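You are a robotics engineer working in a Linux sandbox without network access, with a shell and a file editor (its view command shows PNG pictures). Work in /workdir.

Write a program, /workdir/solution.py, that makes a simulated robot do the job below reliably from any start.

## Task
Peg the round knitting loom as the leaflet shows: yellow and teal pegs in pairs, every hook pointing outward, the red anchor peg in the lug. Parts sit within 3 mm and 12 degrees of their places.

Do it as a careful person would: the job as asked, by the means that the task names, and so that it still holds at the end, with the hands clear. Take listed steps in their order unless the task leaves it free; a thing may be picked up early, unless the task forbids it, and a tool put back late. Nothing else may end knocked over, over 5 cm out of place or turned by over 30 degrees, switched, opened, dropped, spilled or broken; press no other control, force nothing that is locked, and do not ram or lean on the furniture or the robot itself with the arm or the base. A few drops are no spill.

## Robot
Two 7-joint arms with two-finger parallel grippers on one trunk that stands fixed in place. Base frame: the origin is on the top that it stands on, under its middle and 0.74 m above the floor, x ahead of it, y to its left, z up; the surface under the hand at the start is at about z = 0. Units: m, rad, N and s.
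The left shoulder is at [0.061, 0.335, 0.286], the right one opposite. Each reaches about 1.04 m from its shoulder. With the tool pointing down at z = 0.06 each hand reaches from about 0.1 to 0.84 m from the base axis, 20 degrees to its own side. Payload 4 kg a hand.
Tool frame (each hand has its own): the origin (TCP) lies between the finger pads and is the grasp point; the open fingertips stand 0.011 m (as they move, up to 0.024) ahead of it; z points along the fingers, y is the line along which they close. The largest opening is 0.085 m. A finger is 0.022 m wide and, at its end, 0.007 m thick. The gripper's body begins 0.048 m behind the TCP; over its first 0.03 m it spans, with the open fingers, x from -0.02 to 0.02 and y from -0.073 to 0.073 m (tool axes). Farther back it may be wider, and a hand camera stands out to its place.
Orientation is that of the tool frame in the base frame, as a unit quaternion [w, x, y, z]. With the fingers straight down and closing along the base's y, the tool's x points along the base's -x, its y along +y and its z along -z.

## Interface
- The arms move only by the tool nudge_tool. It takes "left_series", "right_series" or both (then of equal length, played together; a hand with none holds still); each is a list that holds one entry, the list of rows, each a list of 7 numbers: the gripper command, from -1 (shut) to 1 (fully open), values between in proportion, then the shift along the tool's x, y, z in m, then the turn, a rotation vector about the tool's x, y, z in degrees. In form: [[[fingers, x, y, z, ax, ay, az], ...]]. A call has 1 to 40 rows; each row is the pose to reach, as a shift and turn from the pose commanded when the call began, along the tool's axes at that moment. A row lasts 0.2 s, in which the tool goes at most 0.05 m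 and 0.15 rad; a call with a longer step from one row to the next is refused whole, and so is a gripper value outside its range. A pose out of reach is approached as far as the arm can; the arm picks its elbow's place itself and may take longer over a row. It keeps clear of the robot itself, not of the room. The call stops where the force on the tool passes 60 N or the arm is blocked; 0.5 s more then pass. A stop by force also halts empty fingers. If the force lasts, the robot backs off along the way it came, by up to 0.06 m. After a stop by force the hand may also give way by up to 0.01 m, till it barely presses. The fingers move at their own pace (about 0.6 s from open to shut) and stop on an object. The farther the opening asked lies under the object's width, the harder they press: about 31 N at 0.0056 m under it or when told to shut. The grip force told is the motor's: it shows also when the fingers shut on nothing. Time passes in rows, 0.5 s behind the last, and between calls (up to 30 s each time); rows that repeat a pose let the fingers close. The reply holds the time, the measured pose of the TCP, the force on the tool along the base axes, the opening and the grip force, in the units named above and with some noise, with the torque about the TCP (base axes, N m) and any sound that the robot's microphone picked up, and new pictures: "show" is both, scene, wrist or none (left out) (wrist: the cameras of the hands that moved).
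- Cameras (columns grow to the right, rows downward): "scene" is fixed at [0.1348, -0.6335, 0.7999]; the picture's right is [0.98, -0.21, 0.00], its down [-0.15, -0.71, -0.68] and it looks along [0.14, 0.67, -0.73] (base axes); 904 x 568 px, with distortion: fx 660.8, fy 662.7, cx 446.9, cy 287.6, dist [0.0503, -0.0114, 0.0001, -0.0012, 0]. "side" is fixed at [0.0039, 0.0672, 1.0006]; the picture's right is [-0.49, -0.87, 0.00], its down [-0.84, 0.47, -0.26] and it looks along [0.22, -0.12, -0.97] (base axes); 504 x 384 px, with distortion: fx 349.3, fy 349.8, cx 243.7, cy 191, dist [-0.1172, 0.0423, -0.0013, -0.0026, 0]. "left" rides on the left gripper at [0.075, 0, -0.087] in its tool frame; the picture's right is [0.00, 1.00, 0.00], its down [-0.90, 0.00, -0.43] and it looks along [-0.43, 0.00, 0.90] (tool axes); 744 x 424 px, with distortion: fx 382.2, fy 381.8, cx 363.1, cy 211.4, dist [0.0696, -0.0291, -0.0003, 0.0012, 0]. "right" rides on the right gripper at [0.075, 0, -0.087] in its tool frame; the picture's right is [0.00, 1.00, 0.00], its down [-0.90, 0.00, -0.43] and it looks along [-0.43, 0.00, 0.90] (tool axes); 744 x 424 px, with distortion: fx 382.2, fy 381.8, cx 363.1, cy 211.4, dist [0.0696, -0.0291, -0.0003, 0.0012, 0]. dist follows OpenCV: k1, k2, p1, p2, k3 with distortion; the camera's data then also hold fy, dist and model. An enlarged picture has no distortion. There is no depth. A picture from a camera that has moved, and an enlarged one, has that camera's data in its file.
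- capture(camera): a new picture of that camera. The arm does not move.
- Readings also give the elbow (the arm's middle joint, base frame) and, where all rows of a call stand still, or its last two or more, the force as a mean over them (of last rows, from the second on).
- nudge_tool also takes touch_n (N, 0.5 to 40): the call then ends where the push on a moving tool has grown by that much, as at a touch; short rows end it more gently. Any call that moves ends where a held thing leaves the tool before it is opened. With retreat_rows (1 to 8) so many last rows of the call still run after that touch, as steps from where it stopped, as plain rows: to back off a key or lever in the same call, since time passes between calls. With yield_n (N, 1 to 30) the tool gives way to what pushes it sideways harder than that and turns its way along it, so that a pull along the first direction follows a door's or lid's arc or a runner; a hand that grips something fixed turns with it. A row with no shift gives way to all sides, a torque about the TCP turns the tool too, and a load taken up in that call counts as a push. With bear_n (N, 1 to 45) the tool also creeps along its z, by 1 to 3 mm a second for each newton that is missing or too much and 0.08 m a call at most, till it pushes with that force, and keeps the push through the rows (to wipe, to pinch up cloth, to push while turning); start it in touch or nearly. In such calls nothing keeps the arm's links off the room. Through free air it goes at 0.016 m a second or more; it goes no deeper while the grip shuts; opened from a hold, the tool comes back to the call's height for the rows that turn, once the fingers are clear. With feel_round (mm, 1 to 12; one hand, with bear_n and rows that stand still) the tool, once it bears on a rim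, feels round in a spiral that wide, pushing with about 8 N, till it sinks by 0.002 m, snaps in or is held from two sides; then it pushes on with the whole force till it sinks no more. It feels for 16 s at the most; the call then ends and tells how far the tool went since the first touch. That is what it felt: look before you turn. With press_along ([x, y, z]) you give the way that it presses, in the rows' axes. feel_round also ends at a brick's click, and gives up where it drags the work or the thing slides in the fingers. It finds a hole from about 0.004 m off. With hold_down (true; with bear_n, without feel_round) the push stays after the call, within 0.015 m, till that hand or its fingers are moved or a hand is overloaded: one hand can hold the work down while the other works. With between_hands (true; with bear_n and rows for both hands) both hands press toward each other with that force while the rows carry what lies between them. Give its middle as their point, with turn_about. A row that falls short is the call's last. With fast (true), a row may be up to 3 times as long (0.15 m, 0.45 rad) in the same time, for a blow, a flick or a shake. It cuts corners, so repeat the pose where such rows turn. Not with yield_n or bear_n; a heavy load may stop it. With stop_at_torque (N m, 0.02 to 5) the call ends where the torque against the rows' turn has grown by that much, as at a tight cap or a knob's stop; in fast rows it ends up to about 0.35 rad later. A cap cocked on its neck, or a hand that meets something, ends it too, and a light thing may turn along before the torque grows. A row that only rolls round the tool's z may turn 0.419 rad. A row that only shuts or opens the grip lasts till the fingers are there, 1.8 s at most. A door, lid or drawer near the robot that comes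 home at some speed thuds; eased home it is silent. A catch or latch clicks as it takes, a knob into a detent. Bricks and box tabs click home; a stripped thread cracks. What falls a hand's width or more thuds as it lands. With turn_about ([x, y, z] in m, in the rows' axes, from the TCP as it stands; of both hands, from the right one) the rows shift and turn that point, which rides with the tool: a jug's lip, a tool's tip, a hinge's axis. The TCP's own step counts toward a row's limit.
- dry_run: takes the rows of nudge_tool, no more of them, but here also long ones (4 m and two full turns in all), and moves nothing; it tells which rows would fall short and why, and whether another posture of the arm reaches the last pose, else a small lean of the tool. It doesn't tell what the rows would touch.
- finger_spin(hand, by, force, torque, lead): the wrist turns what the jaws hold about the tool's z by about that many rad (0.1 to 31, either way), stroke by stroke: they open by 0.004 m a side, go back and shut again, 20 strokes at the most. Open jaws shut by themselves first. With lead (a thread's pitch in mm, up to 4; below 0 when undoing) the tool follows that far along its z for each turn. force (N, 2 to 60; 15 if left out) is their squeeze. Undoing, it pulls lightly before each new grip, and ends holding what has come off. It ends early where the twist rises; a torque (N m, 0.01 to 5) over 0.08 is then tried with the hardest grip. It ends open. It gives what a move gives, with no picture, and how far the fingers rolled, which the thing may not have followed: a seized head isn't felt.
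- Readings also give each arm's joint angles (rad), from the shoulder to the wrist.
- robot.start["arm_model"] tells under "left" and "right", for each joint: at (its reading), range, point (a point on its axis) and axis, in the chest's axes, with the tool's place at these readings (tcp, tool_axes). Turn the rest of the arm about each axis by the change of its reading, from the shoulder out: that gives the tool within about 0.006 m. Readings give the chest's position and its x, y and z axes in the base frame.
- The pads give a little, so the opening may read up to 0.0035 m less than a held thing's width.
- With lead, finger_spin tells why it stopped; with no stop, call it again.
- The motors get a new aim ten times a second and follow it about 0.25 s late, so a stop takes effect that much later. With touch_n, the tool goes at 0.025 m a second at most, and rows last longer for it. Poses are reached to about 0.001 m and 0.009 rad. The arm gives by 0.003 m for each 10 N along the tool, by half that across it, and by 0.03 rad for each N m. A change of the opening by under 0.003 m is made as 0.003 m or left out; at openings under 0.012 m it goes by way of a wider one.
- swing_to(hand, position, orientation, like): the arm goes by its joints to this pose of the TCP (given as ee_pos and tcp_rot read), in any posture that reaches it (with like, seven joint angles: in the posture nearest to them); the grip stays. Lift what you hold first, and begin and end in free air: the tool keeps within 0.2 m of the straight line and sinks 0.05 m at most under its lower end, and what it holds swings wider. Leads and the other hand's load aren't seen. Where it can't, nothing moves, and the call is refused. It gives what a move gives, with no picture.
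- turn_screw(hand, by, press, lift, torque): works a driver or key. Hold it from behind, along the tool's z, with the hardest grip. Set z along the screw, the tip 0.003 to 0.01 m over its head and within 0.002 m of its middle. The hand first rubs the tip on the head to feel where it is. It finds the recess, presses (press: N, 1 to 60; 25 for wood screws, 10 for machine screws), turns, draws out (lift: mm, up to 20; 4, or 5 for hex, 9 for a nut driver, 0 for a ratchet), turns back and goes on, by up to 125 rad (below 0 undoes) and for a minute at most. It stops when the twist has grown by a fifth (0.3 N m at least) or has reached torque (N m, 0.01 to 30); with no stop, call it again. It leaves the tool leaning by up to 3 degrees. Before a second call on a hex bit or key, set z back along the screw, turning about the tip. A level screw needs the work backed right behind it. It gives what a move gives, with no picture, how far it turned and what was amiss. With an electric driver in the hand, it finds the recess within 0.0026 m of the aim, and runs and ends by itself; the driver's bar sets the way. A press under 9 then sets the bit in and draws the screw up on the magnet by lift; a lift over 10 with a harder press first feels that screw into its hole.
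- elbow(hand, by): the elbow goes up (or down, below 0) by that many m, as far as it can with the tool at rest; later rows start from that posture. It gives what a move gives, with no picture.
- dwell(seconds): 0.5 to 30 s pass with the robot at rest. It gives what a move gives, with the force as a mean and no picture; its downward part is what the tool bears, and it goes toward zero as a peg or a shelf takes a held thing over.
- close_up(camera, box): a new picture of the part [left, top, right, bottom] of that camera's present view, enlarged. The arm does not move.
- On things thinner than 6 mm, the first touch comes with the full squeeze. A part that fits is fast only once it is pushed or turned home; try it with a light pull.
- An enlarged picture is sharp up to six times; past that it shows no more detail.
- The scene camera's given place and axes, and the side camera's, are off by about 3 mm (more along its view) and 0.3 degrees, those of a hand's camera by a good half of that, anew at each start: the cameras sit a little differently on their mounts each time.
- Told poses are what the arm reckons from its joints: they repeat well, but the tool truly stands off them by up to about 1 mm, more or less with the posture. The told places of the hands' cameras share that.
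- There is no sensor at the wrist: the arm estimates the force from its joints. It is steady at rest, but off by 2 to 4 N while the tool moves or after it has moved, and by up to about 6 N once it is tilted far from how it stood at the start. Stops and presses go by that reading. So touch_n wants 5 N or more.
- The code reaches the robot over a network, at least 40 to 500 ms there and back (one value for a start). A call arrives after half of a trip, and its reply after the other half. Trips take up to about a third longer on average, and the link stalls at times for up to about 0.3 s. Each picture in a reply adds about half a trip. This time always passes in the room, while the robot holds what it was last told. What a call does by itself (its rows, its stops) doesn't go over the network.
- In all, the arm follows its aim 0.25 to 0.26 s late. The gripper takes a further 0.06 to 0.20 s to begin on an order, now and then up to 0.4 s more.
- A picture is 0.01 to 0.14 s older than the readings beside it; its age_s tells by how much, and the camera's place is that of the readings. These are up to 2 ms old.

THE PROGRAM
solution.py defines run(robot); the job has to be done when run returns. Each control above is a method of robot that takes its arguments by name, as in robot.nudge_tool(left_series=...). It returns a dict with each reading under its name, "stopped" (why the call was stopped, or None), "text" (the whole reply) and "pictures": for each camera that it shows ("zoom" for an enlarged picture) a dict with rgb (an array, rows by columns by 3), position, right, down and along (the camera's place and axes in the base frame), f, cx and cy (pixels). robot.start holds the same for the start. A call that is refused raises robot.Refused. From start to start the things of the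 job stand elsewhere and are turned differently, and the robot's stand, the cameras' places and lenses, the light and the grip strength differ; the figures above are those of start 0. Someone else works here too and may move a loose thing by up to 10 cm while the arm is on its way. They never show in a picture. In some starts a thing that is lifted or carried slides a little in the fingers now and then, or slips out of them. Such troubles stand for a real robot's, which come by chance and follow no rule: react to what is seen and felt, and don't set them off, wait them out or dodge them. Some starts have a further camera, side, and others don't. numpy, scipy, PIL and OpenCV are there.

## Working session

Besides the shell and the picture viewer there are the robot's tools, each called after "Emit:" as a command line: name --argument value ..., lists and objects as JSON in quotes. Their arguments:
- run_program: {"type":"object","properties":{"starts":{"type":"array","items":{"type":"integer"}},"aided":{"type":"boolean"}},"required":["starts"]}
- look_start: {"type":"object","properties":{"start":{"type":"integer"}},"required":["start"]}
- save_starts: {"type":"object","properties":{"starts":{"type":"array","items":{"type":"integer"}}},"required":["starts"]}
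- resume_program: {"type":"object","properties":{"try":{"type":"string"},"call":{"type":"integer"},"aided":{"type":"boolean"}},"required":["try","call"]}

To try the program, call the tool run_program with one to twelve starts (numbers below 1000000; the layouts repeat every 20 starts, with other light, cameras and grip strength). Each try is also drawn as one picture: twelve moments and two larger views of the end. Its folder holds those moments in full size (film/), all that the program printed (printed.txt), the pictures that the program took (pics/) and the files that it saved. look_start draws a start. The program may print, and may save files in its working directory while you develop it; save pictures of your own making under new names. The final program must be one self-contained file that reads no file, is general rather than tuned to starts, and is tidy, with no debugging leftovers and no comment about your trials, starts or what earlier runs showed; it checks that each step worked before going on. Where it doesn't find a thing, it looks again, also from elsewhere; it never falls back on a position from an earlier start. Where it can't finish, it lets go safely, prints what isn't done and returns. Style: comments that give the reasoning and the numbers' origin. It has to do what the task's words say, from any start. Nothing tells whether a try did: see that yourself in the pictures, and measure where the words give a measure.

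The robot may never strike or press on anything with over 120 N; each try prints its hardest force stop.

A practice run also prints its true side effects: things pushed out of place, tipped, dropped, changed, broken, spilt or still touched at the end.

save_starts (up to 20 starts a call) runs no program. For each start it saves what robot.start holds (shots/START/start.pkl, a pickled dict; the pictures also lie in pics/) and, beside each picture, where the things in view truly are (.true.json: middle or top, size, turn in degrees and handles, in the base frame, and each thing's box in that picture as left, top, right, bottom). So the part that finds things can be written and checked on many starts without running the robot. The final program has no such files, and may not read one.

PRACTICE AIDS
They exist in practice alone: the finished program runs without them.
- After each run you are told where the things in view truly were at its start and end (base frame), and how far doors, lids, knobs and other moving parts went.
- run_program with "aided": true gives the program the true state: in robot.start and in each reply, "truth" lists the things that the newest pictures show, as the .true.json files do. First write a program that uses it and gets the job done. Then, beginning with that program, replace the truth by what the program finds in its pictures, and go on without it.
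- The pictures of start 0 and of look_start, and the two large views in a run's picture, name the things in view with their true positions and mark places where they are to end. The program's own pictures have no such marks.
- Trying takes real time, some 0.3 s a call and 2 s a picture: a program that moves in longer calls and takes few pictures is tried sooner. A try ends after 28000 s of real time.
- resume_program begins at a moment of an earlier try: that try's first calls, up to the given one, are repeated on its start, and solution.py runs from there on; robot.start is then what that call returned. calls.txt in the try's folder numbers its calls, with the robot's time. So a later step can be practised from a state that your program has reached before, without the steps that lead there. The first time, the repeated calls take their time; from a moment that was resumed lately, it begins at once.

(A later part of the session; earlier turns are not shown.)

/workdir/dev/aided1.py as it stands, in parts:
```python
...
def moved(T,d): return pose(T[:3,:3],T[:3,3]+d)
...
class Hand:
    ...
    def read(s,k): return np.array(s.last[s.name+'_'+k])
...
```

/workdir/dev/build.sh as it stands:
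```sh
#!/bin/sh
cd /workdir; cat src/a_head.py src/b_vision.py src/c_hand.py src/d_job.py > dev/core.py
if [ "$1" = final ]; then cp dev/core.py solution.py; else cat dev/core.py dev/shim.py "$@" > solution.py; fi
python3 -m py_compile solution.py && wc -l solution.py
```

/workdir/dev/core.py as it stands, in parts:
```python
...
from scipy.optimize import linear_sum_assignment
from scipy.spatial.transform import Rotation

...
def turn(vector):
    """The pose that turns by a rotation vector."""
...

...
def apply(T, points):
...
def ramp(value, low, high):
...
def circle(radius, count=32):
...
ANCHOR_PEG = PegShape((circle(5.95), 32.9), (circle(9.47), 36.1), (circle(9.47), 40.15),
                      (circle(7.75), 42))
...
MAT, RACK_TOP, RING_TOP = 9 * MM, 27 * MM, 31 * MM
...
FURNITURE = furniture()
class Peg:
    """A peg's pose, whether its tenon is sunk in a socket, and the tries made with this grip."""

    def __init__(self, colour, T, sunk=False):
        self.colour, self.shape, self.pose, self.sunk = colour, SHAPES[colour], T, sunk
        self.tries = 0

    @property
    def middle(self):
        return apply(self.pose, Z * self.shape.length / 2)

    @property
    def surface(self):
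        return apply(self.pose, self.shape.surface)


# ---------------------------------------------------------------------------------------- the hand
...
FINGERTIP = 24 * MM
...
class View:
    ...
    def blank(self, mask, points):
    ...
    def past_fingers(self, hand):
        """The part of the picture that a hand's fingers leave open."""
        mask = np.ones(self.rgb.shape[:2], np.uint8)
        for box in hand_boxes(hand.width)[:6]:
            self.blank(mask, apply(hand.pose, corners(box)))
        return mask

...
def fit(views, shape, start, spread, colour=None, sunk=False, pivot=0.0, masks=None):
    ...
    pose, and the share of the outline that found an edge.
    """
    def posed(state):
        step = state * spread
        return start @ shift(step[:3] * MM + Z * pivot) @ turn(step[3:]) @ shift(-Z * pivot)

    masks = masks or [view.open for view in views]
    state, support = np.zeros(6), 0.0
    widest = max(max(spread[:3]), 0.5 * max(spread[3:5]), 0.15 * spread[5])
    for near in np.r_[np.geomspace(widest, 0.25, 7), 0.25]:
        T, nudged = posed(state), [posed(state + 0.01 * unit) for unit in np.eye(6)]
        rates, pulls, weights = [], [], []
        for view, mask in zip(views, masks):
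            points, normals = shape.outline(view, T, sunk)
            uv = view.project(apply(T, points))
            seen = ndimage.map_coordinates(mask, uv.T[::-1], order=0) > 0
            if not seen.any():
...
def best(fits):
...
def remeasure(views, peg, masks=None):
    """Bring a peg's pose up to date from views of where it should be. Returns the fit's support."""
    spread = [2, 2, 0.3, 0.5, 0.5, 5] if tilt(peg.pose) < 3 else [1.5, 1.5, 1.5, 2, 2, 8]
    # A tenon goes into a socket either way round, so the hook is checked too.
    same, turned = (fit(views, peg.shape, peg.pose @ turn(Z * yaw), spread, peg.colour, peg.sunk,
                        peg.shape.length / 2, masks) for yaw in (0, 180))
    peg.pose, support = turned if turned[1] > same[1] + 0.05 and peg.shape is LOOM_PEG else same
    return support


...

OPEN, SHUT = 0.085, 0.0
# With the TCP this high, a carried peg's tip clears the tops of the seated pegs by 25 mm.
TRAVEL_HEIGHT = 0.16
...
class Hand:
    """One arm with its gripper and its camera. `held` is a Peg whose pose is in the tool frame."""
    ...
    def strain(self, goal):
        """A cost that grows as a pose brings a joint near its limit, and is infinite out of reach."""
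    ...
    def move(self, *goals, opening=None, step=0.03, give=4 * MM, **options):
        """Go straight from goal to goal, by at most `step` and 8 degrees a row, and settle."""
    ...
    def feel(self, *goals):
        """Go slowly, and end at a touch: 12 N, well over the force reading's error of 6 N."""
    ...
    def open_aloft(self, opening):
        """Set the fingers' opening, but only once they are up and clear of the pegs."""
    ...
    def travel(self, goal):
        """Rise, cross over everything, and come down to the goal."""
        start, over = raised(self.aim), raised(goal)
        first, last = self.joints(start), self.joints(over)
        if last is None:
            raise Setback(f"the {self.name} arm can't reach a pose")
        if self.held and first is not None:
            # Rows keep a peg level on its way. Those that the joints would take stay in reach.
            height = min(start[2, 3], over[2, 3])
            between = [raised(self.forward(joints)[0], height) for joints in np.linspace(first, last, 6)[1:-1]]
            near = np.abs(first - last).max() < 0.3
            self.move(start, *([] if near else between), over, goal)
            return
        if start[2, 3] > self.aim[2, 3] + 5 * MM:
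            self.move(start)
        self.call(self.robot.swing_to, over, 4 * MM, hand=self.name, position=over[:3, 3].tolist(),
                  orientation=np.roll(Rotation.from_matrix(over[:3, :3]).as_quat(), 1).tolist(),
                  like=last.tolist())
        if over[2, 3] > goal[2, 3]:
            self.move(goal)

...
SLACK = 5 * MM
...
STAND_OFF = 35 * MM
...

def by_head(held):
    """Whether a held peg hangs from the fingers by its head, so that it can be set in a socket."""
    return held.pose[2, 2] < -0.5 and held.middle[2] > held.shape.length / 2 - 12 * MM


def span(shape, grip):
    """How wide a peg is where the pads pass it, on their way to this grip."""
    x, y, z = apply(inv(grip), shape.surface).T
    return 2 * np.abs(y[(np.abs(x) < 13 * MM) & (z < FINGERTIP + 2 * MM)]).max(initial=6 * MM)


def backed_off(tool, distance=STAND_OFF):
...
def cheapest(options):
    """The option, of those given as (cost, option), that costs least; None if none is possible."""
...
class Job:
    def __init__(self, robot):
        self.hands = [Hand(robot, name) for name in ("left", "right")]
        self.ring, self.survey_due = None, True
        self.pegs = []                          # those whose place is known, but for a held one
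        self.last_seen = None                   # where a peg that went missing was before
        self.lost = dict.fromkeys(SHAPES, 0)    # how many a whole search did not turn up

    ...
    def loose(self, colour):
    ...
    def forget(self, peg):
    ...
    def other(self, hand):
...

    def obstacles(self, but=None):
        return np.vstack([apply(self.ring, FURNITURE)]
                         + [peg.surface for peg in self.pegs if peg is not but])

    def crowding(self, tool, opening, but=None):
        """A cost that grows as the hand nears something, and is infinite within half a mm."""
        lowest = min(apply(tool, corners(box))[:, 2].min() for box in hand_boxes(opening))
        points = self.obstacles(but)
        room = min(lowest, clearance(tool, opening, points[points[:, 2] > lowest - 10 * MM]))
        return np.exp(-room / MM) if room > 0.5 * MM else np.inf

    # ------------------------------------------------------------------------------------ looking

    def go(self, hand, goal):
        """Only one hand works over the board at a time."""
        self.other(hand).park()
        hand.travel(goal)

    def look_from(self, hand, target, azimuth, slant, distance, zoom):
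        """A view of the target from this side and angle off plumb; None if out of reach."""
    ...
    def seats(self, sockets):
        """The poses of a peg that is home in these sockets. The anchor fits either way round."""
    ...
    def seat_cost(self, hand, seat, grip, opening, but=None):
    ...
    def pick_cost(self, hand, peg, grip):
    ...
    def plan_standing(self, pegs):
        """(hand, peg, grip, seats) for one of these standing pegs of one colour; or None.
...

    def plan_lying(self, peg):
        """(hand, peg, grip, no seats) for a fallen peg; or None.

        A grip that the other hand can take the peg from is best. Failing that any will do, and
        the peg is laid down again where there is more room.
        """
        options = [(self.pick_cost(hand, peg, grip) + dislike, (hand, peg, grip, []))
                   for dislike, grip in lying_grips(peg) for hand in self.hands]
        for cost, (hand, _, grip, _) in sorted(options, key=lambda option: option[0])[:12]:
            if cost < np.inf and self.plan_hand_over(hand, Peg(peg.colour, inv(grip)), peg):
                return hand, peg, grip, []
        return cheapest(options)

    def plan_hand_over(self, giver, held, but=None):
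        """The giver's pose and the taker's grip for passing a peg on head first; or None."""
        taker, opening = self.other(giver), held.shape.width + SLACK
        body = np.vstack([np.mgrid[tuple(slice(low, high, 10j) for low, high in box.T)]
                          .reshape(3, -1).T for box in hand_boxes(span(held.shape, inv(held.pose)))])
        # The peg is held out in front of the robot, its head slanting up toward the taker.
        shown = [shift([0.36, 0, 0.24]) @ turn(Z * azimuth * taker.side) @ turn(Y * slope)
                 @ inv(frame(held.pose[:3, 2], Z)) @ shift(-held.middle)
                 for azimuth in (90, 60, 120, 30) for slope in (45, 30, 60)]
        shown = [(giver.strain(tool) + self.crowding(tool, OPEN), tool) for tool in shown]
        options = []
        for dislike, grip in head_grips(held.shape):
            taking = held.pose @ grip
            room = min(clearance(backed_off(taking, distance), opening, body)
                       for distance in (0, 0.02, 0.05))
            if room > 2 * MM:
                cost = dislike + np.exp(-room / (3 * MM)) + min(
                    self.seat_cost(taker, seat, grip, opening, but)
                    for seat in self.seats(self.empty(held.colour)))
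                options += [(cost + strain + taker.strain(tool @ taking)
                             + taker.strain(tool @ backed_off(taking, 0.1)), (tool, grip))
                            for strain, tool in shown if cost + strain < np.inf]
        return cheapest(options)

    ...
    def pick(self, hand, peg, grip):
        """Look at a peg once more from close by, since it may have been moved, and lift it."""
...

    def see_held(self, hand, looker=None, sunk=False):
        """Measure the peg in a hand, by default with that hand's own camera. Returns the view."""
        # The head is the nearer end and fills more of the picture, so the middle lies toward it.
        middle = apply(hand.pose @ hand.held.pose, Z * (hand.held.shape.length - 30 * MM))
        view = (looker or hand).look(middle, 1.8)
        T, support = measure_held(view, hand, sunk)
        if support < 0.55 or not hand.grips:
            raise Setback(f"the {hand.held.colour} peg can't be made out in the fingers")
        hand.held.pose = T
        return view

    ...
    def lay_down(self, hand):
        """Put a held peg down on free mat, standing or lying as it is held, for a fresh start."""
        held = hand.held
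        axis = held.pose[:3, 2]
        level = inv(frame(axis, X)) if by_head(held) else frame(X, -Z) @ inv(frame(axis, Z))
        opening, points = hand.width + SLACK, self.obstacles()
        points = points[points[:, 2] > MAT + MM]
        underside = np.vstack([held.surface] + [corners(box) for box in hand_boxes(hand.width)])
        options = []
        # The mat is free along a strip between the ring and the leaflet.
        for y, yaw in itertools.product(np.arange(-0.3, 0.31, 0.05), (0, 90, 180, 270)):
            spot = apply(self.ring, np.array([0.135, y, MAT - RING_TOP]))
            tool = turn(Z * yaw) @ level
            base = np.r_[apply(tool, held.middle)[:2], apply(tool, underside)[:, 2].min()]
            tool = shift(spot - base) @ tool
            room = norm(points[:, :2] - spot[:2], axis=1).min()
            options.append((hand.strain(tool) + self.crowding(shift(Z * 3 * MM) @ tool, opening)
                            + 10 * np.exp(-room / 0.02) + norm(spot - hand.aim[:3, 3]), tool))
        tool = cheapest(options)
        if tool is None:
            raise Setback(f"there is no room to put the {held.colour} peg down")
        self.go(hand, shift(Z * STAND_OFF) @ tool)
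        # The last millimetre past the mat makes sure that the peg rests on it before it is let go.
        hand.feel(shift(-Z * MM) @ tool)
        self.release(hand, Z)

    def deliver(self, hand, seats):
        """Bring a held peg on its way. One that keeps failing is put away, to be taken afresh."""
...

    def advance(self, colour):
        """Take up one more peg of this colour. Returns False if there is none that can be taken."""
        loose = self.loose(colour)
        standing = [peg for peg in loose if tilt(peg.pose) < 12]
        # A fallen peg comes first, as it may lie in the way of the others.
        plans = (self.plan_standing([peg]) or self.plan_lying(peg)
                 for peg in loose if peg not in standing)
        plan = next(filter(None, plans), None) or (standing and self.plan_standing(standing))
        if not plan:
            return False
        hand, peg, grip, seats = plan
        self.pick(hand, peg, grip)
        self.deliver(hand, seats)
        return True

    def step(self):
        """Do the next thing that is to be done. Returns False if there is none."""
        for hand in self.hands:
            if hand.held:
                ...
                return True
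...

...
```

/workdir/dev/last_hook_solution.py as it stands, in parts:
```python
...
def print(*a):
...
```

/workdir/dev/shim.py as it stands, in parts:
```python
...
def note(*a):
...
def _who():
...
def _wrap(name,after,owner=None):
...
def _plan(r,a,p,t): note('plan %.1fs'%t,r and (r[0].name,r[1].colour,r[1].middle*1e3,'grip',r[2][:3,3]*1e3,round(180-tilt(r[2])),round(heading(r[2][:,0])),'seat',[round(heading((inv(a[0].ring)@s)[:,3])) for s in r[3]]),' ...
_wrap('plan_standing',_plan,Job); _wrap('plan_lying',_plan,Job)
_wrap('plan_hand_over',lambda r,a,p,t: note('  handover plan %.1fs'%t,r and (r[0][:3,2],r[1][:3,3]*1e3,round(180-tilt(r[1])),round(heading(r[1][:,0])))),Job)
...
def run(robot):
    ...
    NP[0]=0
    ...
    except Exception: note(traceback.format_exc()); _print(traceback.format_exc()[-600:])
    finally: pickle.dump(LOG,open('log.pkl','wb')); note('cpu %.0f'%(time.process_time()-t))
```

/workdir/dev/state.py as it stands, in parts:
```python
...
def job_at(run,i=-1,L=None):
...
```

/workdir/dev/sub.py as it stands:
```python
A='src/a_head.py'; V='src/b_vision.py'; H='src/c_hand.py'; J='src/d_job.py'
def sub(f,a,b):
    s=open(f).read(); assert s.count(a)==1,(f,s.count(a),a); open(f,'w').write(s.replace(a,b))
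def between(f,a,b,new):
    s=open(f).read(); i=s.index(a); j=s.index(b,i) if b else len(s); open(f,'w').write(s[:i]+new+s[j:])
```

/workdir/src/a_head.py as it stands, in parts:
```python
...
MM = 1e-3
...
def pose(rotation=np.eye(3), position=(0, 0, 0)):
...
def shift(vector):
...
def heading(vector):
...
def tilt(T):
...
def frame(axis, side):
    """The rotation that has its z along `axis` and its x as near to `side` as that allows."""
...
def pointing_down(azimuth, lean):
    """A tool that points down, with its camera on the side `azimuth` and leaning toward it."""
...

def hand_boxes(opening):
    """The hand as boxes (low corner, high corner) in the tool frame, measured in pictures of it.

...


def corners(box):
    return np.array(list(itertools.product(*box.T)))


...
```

View /workdir/pics/a.jpg

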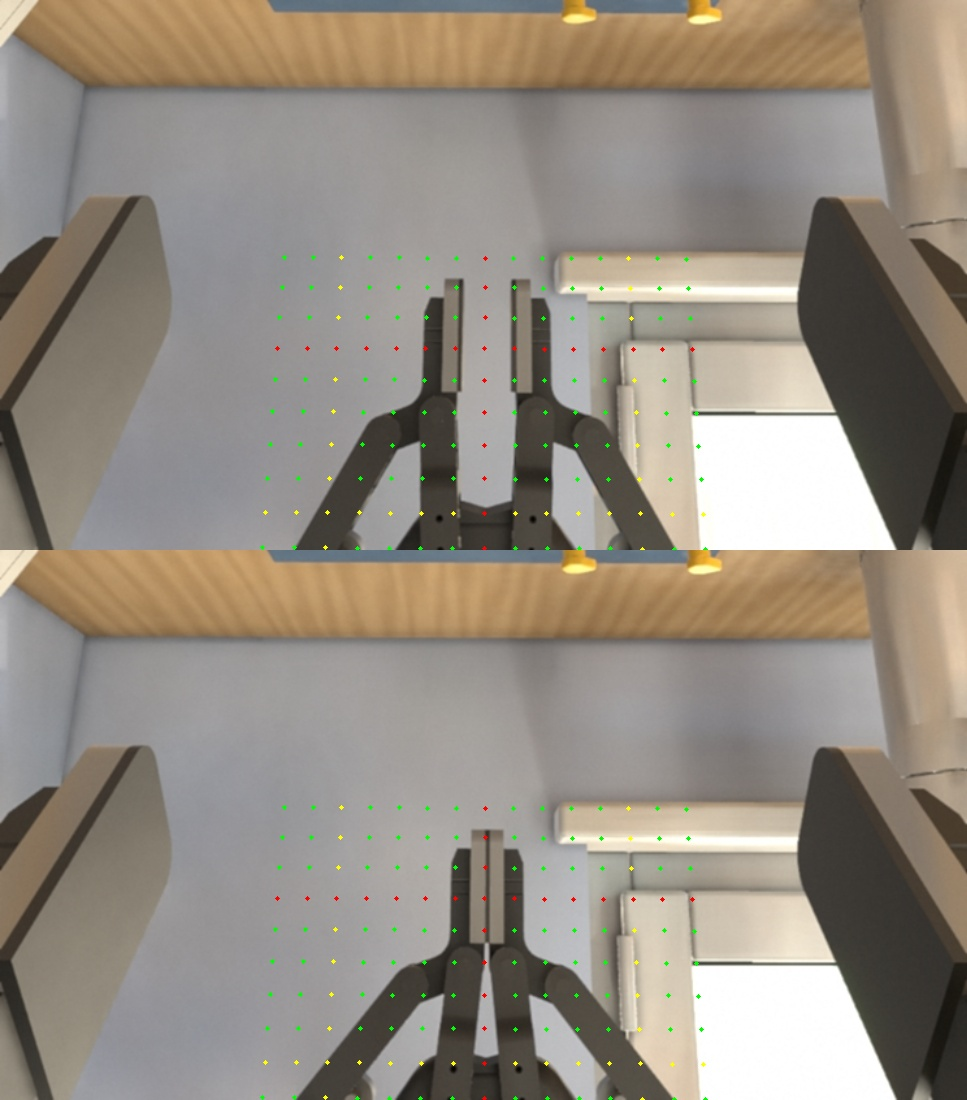

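View /workdir/pics/b.jpg

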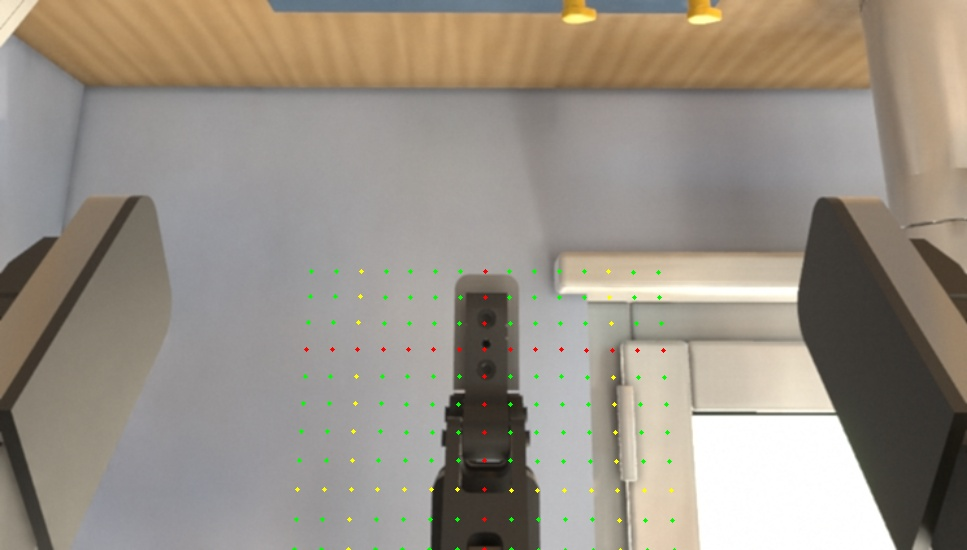

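```bash
cd /workdir && cat > /tmp/e.py <<'EOF'
exec(open('dev/sub.py').read())
between(A,"def hand_boxes(opening):","def corners(box):",'''OPEN, SHUT = 85 * MM, 0.0


def finger_boxes(opening):
    """The two fingers as boxes (low corner, high corner) in the tool frame.

    The sizes are from pictures that one hand took of the other. As the fingers open fully, their
    tips draw back by 13 mm, and their slanting links spread to 73 mm a side.
    """
    gap, share = opening / 2 / MM, opening / OPEN
    boxes = [[[-11, gap, -14], [11, gap + 7, 24]],          # pad
             [[-7.5, gap, -14], [7.5, gap + 13.5, 18]],     # the pad's back
             [[-14, gap, -19], [14, gap + 20, -11]]]        # knuckle
    boxes += [[[-14, gap, back], [14, side + (73 - side) * share, front]] for side, back, front in
              ((35, -30, -19), (42, -40, -30), (50, -50, -40), (62, -78, -50))]
    finger = (np.array(boxes) - Z * 13 * share ** 2) * MM
    return np.vstack([finger, np.sort(finger * [1, -1, 1], axis=1)])


def hand_boxes(opening):
    body = [[[-20, -30, -78], [20, 30, -45]],        # palm
            [[-55, -43, -330], [43, 43, -78]],       # housing and wrist
            [[0, -16, -118], [100, 16, -78]],        # camera
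            [[0, -48, -165], [80, 48, -135]]]        # the wrist's vision module
    return np.vstack([finger_boxes(opening), np.array(body) * MM])


''')
sub(H,"OPEN, SHUT = 0.085, 0.0\n","")
sub(V,"for box in hand_boxes(hand.width)[:6]:","for box in finger_boxes(hand.width):")
sub(V,"widest = max(max(spread[:3]), 0.5","widest = max(1.5, *spread[:3], 0.5")
EOF
python3 /tmp/e.py; sed -n '/^def clearance/,/^def head_grips/p' src/a_head.py; python3 /tmp/a2.py 2>/dev/null
cat > /tmp/a.py <<'EOF'
exec(open('dev/state.py').read().split("if __name__")[0])
job,L=job_at('012_start14')
a=[p for p in job.pegs if p.colour=='red'][0]; print(a.pose[:3,3]*1e3,heading(a.pose[:,0]))
for az in (0,20,40,60,90):
  for rise in (0,5,10):
    print(az,rise,end=': ')
    for lean in (25,12,0):
        g=shift(Z*(a.shape.length+rise*MM))@pointing_down(az,lean)
        T=a.pose@g
        print('pick %.2f seat %.2f'%(job.crowding(T,a.shape.width+SLACK,a),min(job.seat_cost(h,s,g,a.shape.width+SLACK,a) for h in job.hands for s in job.seats([12]))),end=' | ')
    print()
import time
for p in job.pegs:
    if tilt(p.pose)>20:
        t=time.time(); r=job.plan_lying(p); print(p.colour,p.middle*1e3,r and (r[0].name,(p.pose@r[2])[:3,2],r[2][:3,3]*1e3),time.time()-t)
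EOF
python3 /tmp/a.py
```

```text
def clearance(tool, opening, points):
    """The room between the hand at this pose and the nearest of the points, up to 10 mm."""
    local = apply(inv(tool), points)
    local = local[(np.abs(local[:, :2]) < 0.11).all(1) & (local[:, 2] < FINGERTIP + 10 * MM)]
    return min(np.maximum(low - local, local - high).max(1).min(initial=10 * MM)
               for low, high in hand_boxes(opening))


def head_grips(shape):
[372.16 105.88   8.54] -72.54077333172312
0 0: pick inf seat 0.11 | pick inf seat 0.06 | pick inf seat 0.01 | 
0 5: pick inf seat 0.02 | pick inf seat 0.00 | pick 0.41 seat 0.01 | 
0 10: pick 0.05 seat 0.03 | pick 0.02 seat 0.00 | pick 0.00 seat 0.00 | 
20 0: pick 0.04 seat 0.20 | pick inf seat inf | pick inf seat inf | 
20 5: pick 0.00 seat 0.20 | pick 0.04 seat 0.03 | pick 0.41 seat 0.20 | 
20 10: pick 0.00 seat 0.19 | pick 0.00 seat 0.04 | pick 0.00 seat 0.04 | 
40 0: pick 0.00 seat inf | pick 0.00 seat inf | pick 0.00 seat inf | 
40 5: pick 0.00 seat 0.48 | pick 0.00 seat 0.46 | pick 0.00 seat 0.42 | 
40 10: pick 0.00 seat 0.48 | pick 0.00 seat 0.42 | pick 0.00 seat 0.42 | 
60 0: pick 0.00 seat inf | pick 0.00 seat inf | pick 0.00 seat inf | 
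60 5: pick 0.00 seat inf | pick 0.00 seat inf | pick 0.00 seat inf | 
60 10: pick 0.00 seat inf | pick 0.00 seat inf | pick 0.00 seat inf | 
90 0: pick 0.00 seat inf | pick 0.00 seat inf | pick 0.00 seat inf | 
90 5: pick 0.00 seat inf | pick 0.00 seat inf | pick 0.00 seat 0.24 | 
90 10: pick 0.00 seat inf | pick 0.00 seat 0.17 | pick 0.00 seat 0.05 | 
yellow [244.19  79.89  15.3 ] ('left', array([ 0.01, -0.  , -1.  ]), array([  2.06, -19.39,  40.  ])) 17.519261837005615
teal [264.13  43.62  15.01] None 15.885994911193848
```

```bash
cd /workdir && cat > /tmp/e.py <<'EOF'
exec(open('dev/sub.py').read())
# ---- head
sub(A,"from scipy.spatial.transform import Rotation","from scipy.spatial import KDTree\nfrom scipy.spatial.transform import Rotation")
between(A,"def corners(box):",None,'''def corners(boxes):
    """The eight corners of each box."""
    return boxes[:, list(itertools.product((0, 1), repeat=3)), [0, 1, 2]]


def clearance(tool, opening, points):
    """The room between the hand at this pose and the nearest of the points, up to 10 mm."""
    x, y, z = local = apply(inv(tool), points).T
    near = local[:, (np.abs(x) < 0.11) & (np.abs(y) < 0.085) & (z < FINGERTIP + 10 * MM)]
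    low, high = hand_boxes(opening).transpose(1, 0, 2)[..., None]
    return np.maximum(low - near, near - high).max(1).min(initial=10 * MM)


def head_grips(shape):
    """(dislike, tool pose in the peg's frame) for the grips on a peg's head, the best ones first.

    The camera is best on the side away from the hook: it then rides over the middle of the ring.
    Leaning toward it lets it see the tenon well, and lets an arm reach close to its own base.
    A hook has to be taken by its flat sides, but the anchor's round head from any side.
    """
    twists = (0, 20, -20, 45, -45, 90) if shape is ANCHOR_PEG else (0,)
    return [(0.01 * rise + 0.003 * (25 - lean) + 0.005 * abs(twist),
             shift(Z * (shape.length + rise * MM)) @ pointing_down(azimuth + twist, lean))
            for twist, azimuth, rise, lean in
            itertools.product(twists, (180, 0), (0, 5, 10), (25, 12, 0))]


def lying_grips(peg):
    """(dislike, tool pose in the peg's frame) for the grips on a lying peg, the best ones first.

    The fingertips pass the axis by a few mm only, since the mat lies just 6 mm under it. Plumb
    grips on the shaft's lower end are best: they leave the head free for the other hand.
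    """
    level = inv(pose(peg.pose[:3, :3])) @ frame(peg.pose[:3, 2], -Z)
    length, grips = peg.shape.length / MM, []
    for along, flip, past, pitch, roll in itertools.product(
            np.arange(10, length - 5, 6), (0, 180), (4.5, 3), range(-40, 41, 20), range(-30, 31, 15)):
        dislike = abs(along - length + 42) / 30 + (pitch ** 2 + roll ** 2) / 2000 + (4.5 - past) / 10
        grips.append((dislike, shift(Z * along * MM) @ level @ turn(Z * roll) @ turn(Y * (90 + pitch))
                      @ turn(Z * flip) @ shift(Z * (past * MM - FINGERTIP))))
    # From end to end the fingers need no room beside the peg, so they get one from along a wall.
    tips = finger_boxes(peg.shape.length)[0, 1, 2]
    for flip, aside, roll in itertools.product((90, -90), (0, 5, -5), (0, 15, -15)):
        grips.append((1 + abs(aside) / 20 + abs(roll) / 50,
                      shift(Z * peg.shape.length / 2) @ level @ turn(Z * roll) @ turn(Y * 90)
                      @ turn(Z * flip) @ shift([aside * MM, 0, 4 * MM - tips])))
    return sorted(grips, key=lambda grip: grip[0])
''')
sub(A,'''    @property
    def surface(self):
        return apply(self.pose, self.shape.surface)
''','''    @property
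    def surface(self):
        return apply(self.pose, self.shape.surface)

    @property
    def hangs(self):
        """Whether a held peg hangs from the fingers by its head, so that it can go in a socket."""
        return self.pose[2, 2] < -0.5 and self.middle[2] > self.shape.length / 2 - 12 * MM
''')
# ---- vision
sub(V,'''        for box in finger_boxes(hand.width):
            self.blank(mask, apply(hand.pose, corners(box)))''','''        for box in corners(finger_boxes(hand.width)):
            self.blank(mask, apply(hand.pose, box))''')
sub(V,"else [1.5, 1.5, 1.5, 2, 2, 8]","else [0.6, 0.6, 0.6, 0.4, 0.4, 4]")
# ---- hand
sub(H,"if self.held and first is not None:","if self.held and self.held.hangs and first is not None:")
# ---- job
between(J,"def by_head(held):","def span(","")
s=open(J).read().replace("by_head(held)","held.hangs"); open(J,'w').write(s)
between(J,"    def obstacles(self, but=None):","    # ------------------------------------------------------------------------------------ looking",'''    def obstacles(self, but=None, above=-1):
        """Points on all that stands or lies there, but for one peg, and over a height."""
        furniture = FURNITURE[FURNITURE[:, 2] > above - RING_TOP]
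        return np.vstack([apply(self.ring, furniture)]
                         + [peg.surface for peg in self.pegs if peg is not but])

    def crowding(self, tool, opening, but=None):
        """A cost that grows as the hand nears something, and is infinite within half a mm."""
        lowest = apply(tool, corners(hand_boxes(opening)))[..., 2].min()
        room = min(lowest, clearance(tool, opening, self.obstacles(but, lowest - 10 * MM)))
        return np.exp(-room / MM) if room > 0.5 * MM else np.inf

''')
between(J,"    def plan_lying(self, peg):","    def plan_hand_over(",'''    def plan_lifting(self, peg):
        """(hand, peg, grip, no seats) for a peg that can't go straight to its socket; or None.

        A grip that the other hand can take the peg from is best. Failing that any will do, and
        the peg is put down again where there is more room.
        """
        grips, options = head_grips(peg.shape) if tilt(peg.pose) < 12 else lying_grips(peg), []
        for (dislike, grip), hand in itertools.product(grips, self.hands):
            cost = self.pick_cost(hand, peg, grip) + dislike
            if cost < np.inf:
                options.append((cost, (hand, peg, grip, [])))
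            # The grips come best first, so a few dozen possible ones are choice enough.
            if len(options) == 40:
                break
        for _, (hand, _, grip, _) in sorted(options, key=lambda option: option[0])[:12]:
            if self.plan_hand_over(hand, Peg(peg.colour, inv(grip)), peg):
                return hand, peg, grip, []
        return cheapest(options)

    def plan_drag(self, peg):
        """(hand, its pose on top of the peg, way) for drawing a peg to more room; or None."""
        things = self.obstacles(peg, MAT + MM)
        nearest = KDTree(things)
        # Room is judged by the plumb grips on the shaft.
        grips = [peg.pose @ grip for _, grip in lying_grips(peg)[:60]]
        grips = sorted(grips, key=lambda tool: tool[2, 2])[:8]
        ways = []
        for xy in np.vstack([circle(distance * MM, 16) for distance in (12, 22, 32, 45)]):
            way = np.r_[xy, 0]
            gaps = [nearest.query(peg.surface + way * part)[0].min() for part in np.linspace(0, 1, 6)]
            if min(gaps) > min(gaps[0], 4 * MM) - MM:
                room = max(clearance(shift(way) @ tool, 12 * MM + SLACK, things) for tool in grips)
                ways.append((norm(way) / 20 - room - min(gaps[-1], 20 * MM) / 5, way))
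        top = peg.middle + Z * 6 * MM
        for _, way in sorted(ways, key=lambda option: option[0])[:8]:
            options = []
            for hand, azimuth, lean in itertools.product(self.hands, range(0, 360, 45), (0, 15)):
                tool = shift(top) @ pointing_down(heading(way) + azimuth, lean) @ shift(-Z * FINGERTIP)
                path = [backed_off(tool), tool, shift(way / 2) @ tool, shift(way) @ tool]
                cost = max(self.crowding(T, SHUT, peg) + hand.strain(T) for T in path)
                options.append((cost + lean / 50 + azimuth % 180 / 500
                                + ramp(-hand.side * top[1], 0.05, 0.25), (hand, tool, way)))
            if cheapest(options):
                return cheapest(options)
        return None

''')
sub(J,"    def see_held(self, hand, looker=None, sunk=False):",'''    def drag(self, peg):
        """Press the shut fingertips lightly on a fallen peg and draw it away. False if they can't."""
        plan = self.plan_drag(peg)
        if plan is None:
            return False
        hand, tool, way = plan
        self.forget(peg)
        hand.open_aloft(SHUT)
        self.go(hand, backed_off(tool))
        # Asked 2.5 mm deeper than the peg's top, the fingertips bear on it with about 8 N.
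        pressing = shift(-Z * 2.5 * MM) @ tool
        hand.feel(pressing)
        hand.feel(shift(way) @ pressing)
        hand.move(shift(Z * STAND_OFF) @ hand.aim, step=0.012)
        return True

    def see_held(self, hand, looker=None, sunk=False):''')
sub(J,'''        opening, points = hand.width + SLACK, self.obstacles()
        points = points[points[:, 2] > MAT + MM]
        underside = np.vstack([held.surface] + [corners(box) for box in hand_boxes(hand.width)])
''','''        opening, points = hand.width + SLACK, self.obstacles(above=MAT + MM)
        underside = np.vstack([held.surface, *corners(hand_boxes(hand.width))])
''')
between(J,"    def advance(self, colour):","    def step(self):",'''    def fetch(self, plan):
        """Carry out a plan for taking a peg up. Returns False if there is no plan."""
        if plan is None:
            return False
        hand, peg, grip, seats = plan
        self.missed.append(peg.middle)
        self.pick(hand, peg, grip)
        self.missed.pop()
        self.deliver(hand, seats)
        return True

    def advance(self, colour):
        """Bring one more peg of this colour on its way. Returns False if none can be moved."""
        standing = [peg for peg in self.loose(colour) if tilt(peg.pose) < 12]
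        # A fallen peg comes first, as it may lie in the way of the others.
        for peg in [peg for peg in self.loose(colour) if peg not in standing]:
            # The same grip would be missed the same way, so after a miss the peg is shifted first.
            misses = sum(norm(peg.middle - place) < 10 * MM for place in self.missed)
            if misses % 2:
                self.missed.append(peg.middle)
            if (misses % 2 and self.drag(peg)
                    or self.fetch(self.plan_standing([peg]) or self.plan_lifting(peg))
                    or self.drag(peg)):
                return True
        return bool(standing) and (self.fetch(self.plan_standing(standing))
                                   or any(self.fetch(self.plan_lifting(peg)) for peg in standing))

''')
sub(J,'''        self.lost = dict''','''        self.missed = []                        # places where the fingers failed to get a peg
        self.lost = dict''')
sub('dev/shim.py',"_wrap('plan_lying',_plan,Job)","_wrap('plan_lifting',_plan,Job); _wrap('plan_drag',lambda r,a,p,t: print('drag %.1fs'%t,str(r and (r[0].name,r[2]*1e3,round(heading(r[1][:,0])),round(180-tilt(r[1])))),a[1].middle*1e3),Job)")
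sub('dev/shim.py',"JOB=[]\n",'''JOB=[]
_call=Hand.call; ELB=[0,0]
def _call2(self,control,goal,give,**k):
    try: return _call(self,control,goal,give,**k)
    finally:
        e=self.reply[self.name+'_elbow']; j=self.reply[self.name+'_joint angles']
        ELB[0]=max(ELB[0],abs(e[1])); ELB[1]=max(ELB[1],abs(j[2]))
        if abs(e[1])>0.45 or abs(j[2])>0.7: note('  elbow',self.name,np.array(e)*1e3,np.array(j),_who())
        if 'leant' in self.reply['text']: print('LEANT',self.name)
        if 'touch_n' in k and CFG.get('force'): note('  feel',self.pose[:3,3]*1e3,goal[:3,3]*1e3,self.reply[self.name+'_contact_force'],self.reply['stopped'])
Hand.call=_call2
''')
sub('dev/shim.py',"note('cpu %.0f'%(time.process_time()-t))","note('cpu %.0f'%(time.process_time()-t),'elbow y %.3f joint3 %.2f'%tuple(ELB))")
EOF
python3 /tmp/e.py
cat > /tmp/a.py <<'EOF'
exec(open('dev/state.py').read().split("if __name__")[0])
import time
for run in ('012_start14','012_start13','012_start12'):
  job,L=job_at(run); print(run,job.ring[:3,3]*1e3)
  for p in job.pegs:
    if tilt(p.pose)>20:
        t=time.time(); r=job.plan_lifting(p); print(p.colour,p.middle*1e3,r and (r[0].name,(p.pose@r[2])[:3,2],r[2][:3,3]*1e3,span(p.shape,r[2])),time.time()-t)
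        t=time.time(); r=job.plan_drag(p); print('   drag',r and (r[0].name,r[2]*1e3,heading(r[1][:,0]),180-tilt(r[1])),time.time()-t)
EOF
python3 /tmp/a.py
```

```text
012_start14 [261.95  70.61  31.  ]
yellow [244.19  79.89  15.3 ] ('left', array([ 0.01, -0.  , -1.  ]), array([  2.06, -19.39,  40.  ]), np.float64(0.012)) 18.718129873275757
   drag ('left', array([20.33, -8.42,  0.  ]), np.float64(157.49999999999994), np.float64(1.2074182791366184e-06)) 2.517979860305786
teal [264.13  43.62  15.01] None 17.043025493621826
   drag ('left', array([8.49, 8.49, 0.  ]), np.float64(-135.0), np.float64(15.0)) 1.365934133529663
012_start13 [262.13 -30.29  31.  ]
teal [225.96  67.34  14.54] None 8.811890840530396
   drag None 6.051380634307861
teal [220.98  76.76  15.36] ('left', array([ 0.04,  0.02, -1.  ]), array([-3.4 , 14.42, 29.  ]), np.float64(0.05800000000000001)) 9.612222671508789
   drag ('left', array([-45.,   0.,   0.]), np.float64(180.0), np.float64(0.0)) 1.7201669216156006
012_start12 [311.85 -29.63  31.  ]
yellow [334.99  -9.89  14.32] None 12.21289849281311
   drag ('left', array([-29.56, -12.25,   0.  ]), np.float64(-157.50000000000003), np.float64(15.000000000000028)) 2.9809482097625732
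```

```bash
cd /workdir && cat > /tmp/e.py <<'EOF'
exec(open('dev/sub.py').read())
between(A,"    x, y, z = local = apply(inv(tool), points).T","\n\ndef head_grips",'''    local, room = apply(inv(tool), points), 10 * MM
    local = local[(np.abs(local[:, 0]) < 0.11) & (np.abs(local[:, 1]) < 0.085)]
    for low, high in hand_boxes(opening):
        near = local[(local[:, 2] > low[2] - room) & (local[:, 2] < high[2] + room)]
        room = np.maximum(low - near, near - high).max(1).min(initial=room)
    return room
''')
EOF
python3 /tmp/e.py; python3 /tmp/a.py; python3 dev/state.py 012_start14; echo "CFG['force']=1" > /tmp/f.py; sh dev/build.sh dev/hook_resume.py /tmp/f.py
```

```text
012_start14 [261.95  70.61  31.  ]
yellow [244.19  79.89  15.3 ] ('left', array([ 0.01, -0.  , -1.  ]), array([  2.06, -19.39,  40.  ]), np.float64(0.012)) 6.061524152755737
   drag ('left', array([20.33, -8.42,  0.  ]), np.float64(157.49999999999994), np.float64(1.2074182791366184e-06)) 1.093491792678833
teal [264.13  43.62  15.01] None 5.4577226638793945
   drag ('left', array([8.49, 8.49, 0.  ]), np.float64(-135.0), np.float64(15.0)) 0.6782138347625732
012_start13 [262.13 -30.29  31.  ]
teal [225.96  67.34  14.54] None 3.4662623405456543
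   drag None 2.7798476219177246
teal [220.98  76.76  15.36] ('left', array([ 0.04,  0.02, -1.  ]), array([-3.4 , 14.42, 29.  ]), np.float64(0.05800000000000001)) 3.8282501697540283
   drag ('left', array([-45.,   0.,   0.]), np.float64(180.0), np.float64(0.0)) 0.7349083423614502
012_start12 [311.85 -29.63  31.  ]
yellow [334.99  -9.89  14.32] None 3.8524534702301025
   drag ('left', array([-29.56, -12.25,   0.  ]), np.float64(-157.50000000000003), np.float64(15.000000000000028)) 1.3428187370300293
1556 solution.py
```

Emit:
resume_program --try "012_start14" --call 521 --aided true

```text
start 14: the program ran to its end; ended at 1500 s after 181 calls; force stops 0; side effects: lm peg is still touched; picture: runs/016_start14/film.png
truly, at the start (base frame, m): loom peg middle [0.19, -0.15, 0.042], turned -90.0 degrees; loom peg middle [0.19, 0.245, 0.042], turned -90.0 degrees; loom peg middle [0.26, 0.245, 0.042], turned -90.0 degrees; loom peg middle [0.26, -0.105, 0.042], turned -90.0 degrees; loom peg middle [0.26, 0.335, 0.042], turned -90.0 degrees; loom peg middle [0.26, -0.15, 0.042], turned -90.0 degrees; loom peg middle [0.19, 0.29, 0.042], turned -90.0 degrees; loom peg middle [0.19, -0.105, 0.042], turned -90.0 degrees; loom peg middle [0.26, -0.195, 0.042], turned -90.0 degrees; loom peg middle [0.19, 0.335, 0.042], turned -90.0 degrees; loom peg middle [0.19, -0.195, 0.042], turned -90.0 degrees; loom peg middle [0.26, 0.29, 0.042], turned -90.0 degrees; anchor peg middle [0.372, 0.106, 0.03], turned -165.0 degrees; knitting loom leaflet middle [0.585, 0.07, 0.133], turned -90.0 degrees; loom ring middle [0.248, 0.07, 0.02], turned -90.0 degrees; loom project board middle [0.307, 0.07, 0.014], turned -90.0 degrees
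truly, at the end (base frame, m): loom peg middle [0.326, 0.053, 0.046], turned 75.0 degrees; loom peg middle [0.198, 0.053, 0.046], turned -75.0 degrees; loom peg middle [0.215, 0.117, 0.046], turned -135.0 degrees; loom peg middle [0.326, 0.087, 0.046], turned 106.0 degrees; loom peg middle [0.279, 0.134, 0.046], turned 165.0 degrees; loom peg middle [0.244, 0.134, 0.046], turned -165.0 degrees; loom peg middle [0.198, 0.087, 0.046], turned -105.0 degrees; loom peg middle [0.309, 0.117, 0.046], turned 135.0 degrees; loom peg middle [0.215, 0.023, 0.046], turned -46.0 degrees; loom peg middle [0.309, 0.023, 0.046], turned 45.0 degrees; loom peg middle [0.245, 0.006, 0.046], turned -16.0 degrees; loom peg middle [0.358, -0.003, 0.246], turned -160.0 degrees; anchor peg middle [0.372, 0.106, 0.03], turned -165.0 degrees; loom project board middle [0.307, 0.07, 0.014], turned -90.0 degrees; loom ring middle [0.248, 0.07, 0.02], turned -90.0 degrees; knitting loom leaflet middle [0.585, 0.07, 0.133], turned -90.0 degrees
laid down
drag 0.8s ('right', array([ 0., 32.,  0.]), 90, 15) [264.1  43.6  15. ]
laid down
Setback: the teal peg has shifted in the fingers
Setback: the teal peg has shifted in the fingers
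Setback: the left arm refused a move: it found no way there; nothing moved
Setback: the left arm refused a move: it found no way there; nothing moved
Setback: the left arm refused a move: it found no way there; nothing moved
Not done: 1 teal, 1 red not set.
```

```bash
cd /workdir && head -70 runs/016_start14/notes.txt | grep -v "handover plan.*None" | cut -c1-210; tail -3 runs/016_start14/notes.txt
```

```text
plan 0.1s None t=1204
plan 5.4s ('left', 'yellow', array([244.2,  79.9,  15.3]), 'grip', array([  2.1, -19.4,  40. ]), 90, 111, 'seat', []) t=1204
  #0 remeasure yellow 0.77 [-0.7  0.  -0.6 -0.2 -1.5  1.4] truth-est [-0.5 -0.4 -0.2] tilt 89/89 yaw -79
  feel [254.6  79.7  34.5] [254.6  79.8  34.6] [0.7, 0.2, 0.5] None
  feel [395.9 209.9  34.2] [396.8 209.7  33.9] [0.7, -0.3, 0.1] None
## laid down
  #2 remeasure yellow 0.95 [ 0.  0. -0.  0. -0. -0.] truth-est [-0.7 -0.6 -0.1] tilt 89/89 yaw -79
  stray [398. 212.  21.] (array([396.8, 221.6,  14.9]), 89, False) 1.6s
plan 0.1s None t=1267
  handover plan 0.4s (array([-0.4, -0.8, -0.5]), array([ 0.,  0., 68.]), 25, 180)
plan 1.1s ('left', 'yellow', array([396.8, 221.6,  14.9]), 'grip', array([  1.6, -19.4,  16. ]), 90, 95, 'seat', []) t=1267
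  #5 remeasure yellow 0.99 [ 0.3 -0.4  0.1 -0.2 -0.1  0. ] truth-est [-0.5 -0.5 -0.4] tilt 89/89 yaw -79
  feel [396.7 234.6  35.1] [396.6 234.6  34.7] [0.6, -0.4, -0.8] None
  handover plan 0.4s (array([-0.4, -0.7, -0.5]), array([ 0.,  0., 68.]), 25, 180)
  #6 held 0.94 [ 1.2 -0.2 -0.4  0.2 -0.5 -2.1] w 12.0 truth-est [-0.3 -1.  -0.1] tilt 30/29 yaw -1
  feel [350.6 -16.5 273.5] [350.5 -16.1 273.8] [1.9, 0.4, -0.1] None
  #7 held 0.98 [ 0.3  0.5 -0.6  0.1  1.   1.4] w 13.1 truth-est [ 0.6 -1.   0.2] tilt 30/29 yaw -1
  #8 held 0.97 [-0.3  0.   0.1 -0.1 -0.  -1.6] w 13.1 truth-est [ 0.  -1.2  1.2] tilt 1/0 yaw 0
  #9 held 0.98 [ 0.  -0.  -0.   0.   0.1 -0.1] w 13.1 truth-est [ 0.5 -0.3  1.5] tilt 1/0 yaw 0
  ring [-0.8 -0.1 -0.2 -0.   0.  -0.1]
  #10 held 0.98 [-0.3  0.   0.   0.   0.3 -0.2] w 13.1 truth-est [ 0.4 -0.7  0.7] tilt 1/0 yaw 0
  push True lag [ 0.7 -0.3 -0.5]
  ring [-0.8 -0.4  0.4 -0.  -0.  -0.4]
  seated [ 0.1  0.4  0.1 -0.  -1.1  0.4] truth-est [ 0.6 -1.  -0.1] tilt 0/1 yaw 0
plan 0.1s None t=1325
plan 3.9s None t=1325
## drag 0.8s ('right', array([ 0., 32.,  0.]), 90, 15) [264.1  43.6  15. ]
  feel [263.5  50.8  44.6] [264.1  49.8  41.7] [-1.7, -1.7, 6.6] None
  feel [263.5  81.5  41.5] [264.1  81.8  41.7] [-0.6, -2.1, -1.1] None
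  #13 remeasure teal 0.97 [-0.  0. -0. -0.  0. -0.] truth-est [ 0.1  0.4 -0. ] tilt 89/88 yaw -86
  stray [274.  52.  21.] (array([264.8,  50.7,  15.3]), 88, False) 1.3s
plan 0.1s None t=1369
plan 5.1s ('right', 'teal', array([264.8,  50.7,  15.3]), 'grip', array([ 16.6, -10.3,  34. ]), 90, -62, 'seat', []) t=1369
  #16 remeasure teal 0.98 [-0.6 -0.9 -0.7 -0.  -0.   1.9] truth-est [ 0.9 -0.6  0.1] tilt 89/88 yaw -87
  feel [268.3  51.8  34.8] [268.4  52.1  34.8] [1.2, -0.4, 0.0] None
  feel [392.4 221.6  35.4] [392.  221.   34.3] [1.3, -2.2, 1.1] None
## laid down
  #18 remeasure teal 0.96 [-0.  0.  0.  0.  0. -0.] truth-est [-0.1  0.1  0.3] tilt 89/88 yaw -87
  stray [390. 222.  21.] (array([398.1, 220.8,  15. ]), 89, False) 1.8s
plan 0.1s None t=1434
  handover plan 0.4s (array([ 0. , -0.5, -0.9]), array([ 0.,  0., 68.]), 25, 180)
plan 1.0s ('left', 'teal', array([398.1, 220.8,  15. ]), 'grip', array([ 17.7, -11.3,  16. ]), 90, 147, 'seat', []) t=1434
  #21 remeasure teal 1.00 [ 0.1  0.3  0.  -0.  -0.  -0.7] truth-est [-0.  -0.2  0.3] tilt 89/88 yaw -87
  feel [411.2 221.2  35.6] [411.4 221.1  35.7] [0.2, -0.3, 0.4] None
  handover plan 0.4s (array([ 0. , -0.5, -0.9]), array([ 0.,  0., 68.]), 25, 180)
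  #22 held 0.67 [  5.3  -0.1  -5.4  -1.8 -10.4   0.2] w 11.5 truth-est [-0.1 -4.   3.3] tilt 60/69 yaw -46
## Setback: the teal peg has shifted in the fingers
  handover plan 0.3s (array([ 0. , -0.6, -0.8]), array([ 0.,  0., 68.]), 25, 180)
## While clearing the hands: the left arm refused a move: it found no way there; nothing moved
## Not done: 1 teal, 1 red not set.
cpu 37 elbow y 0.406 joint3 0.47
```

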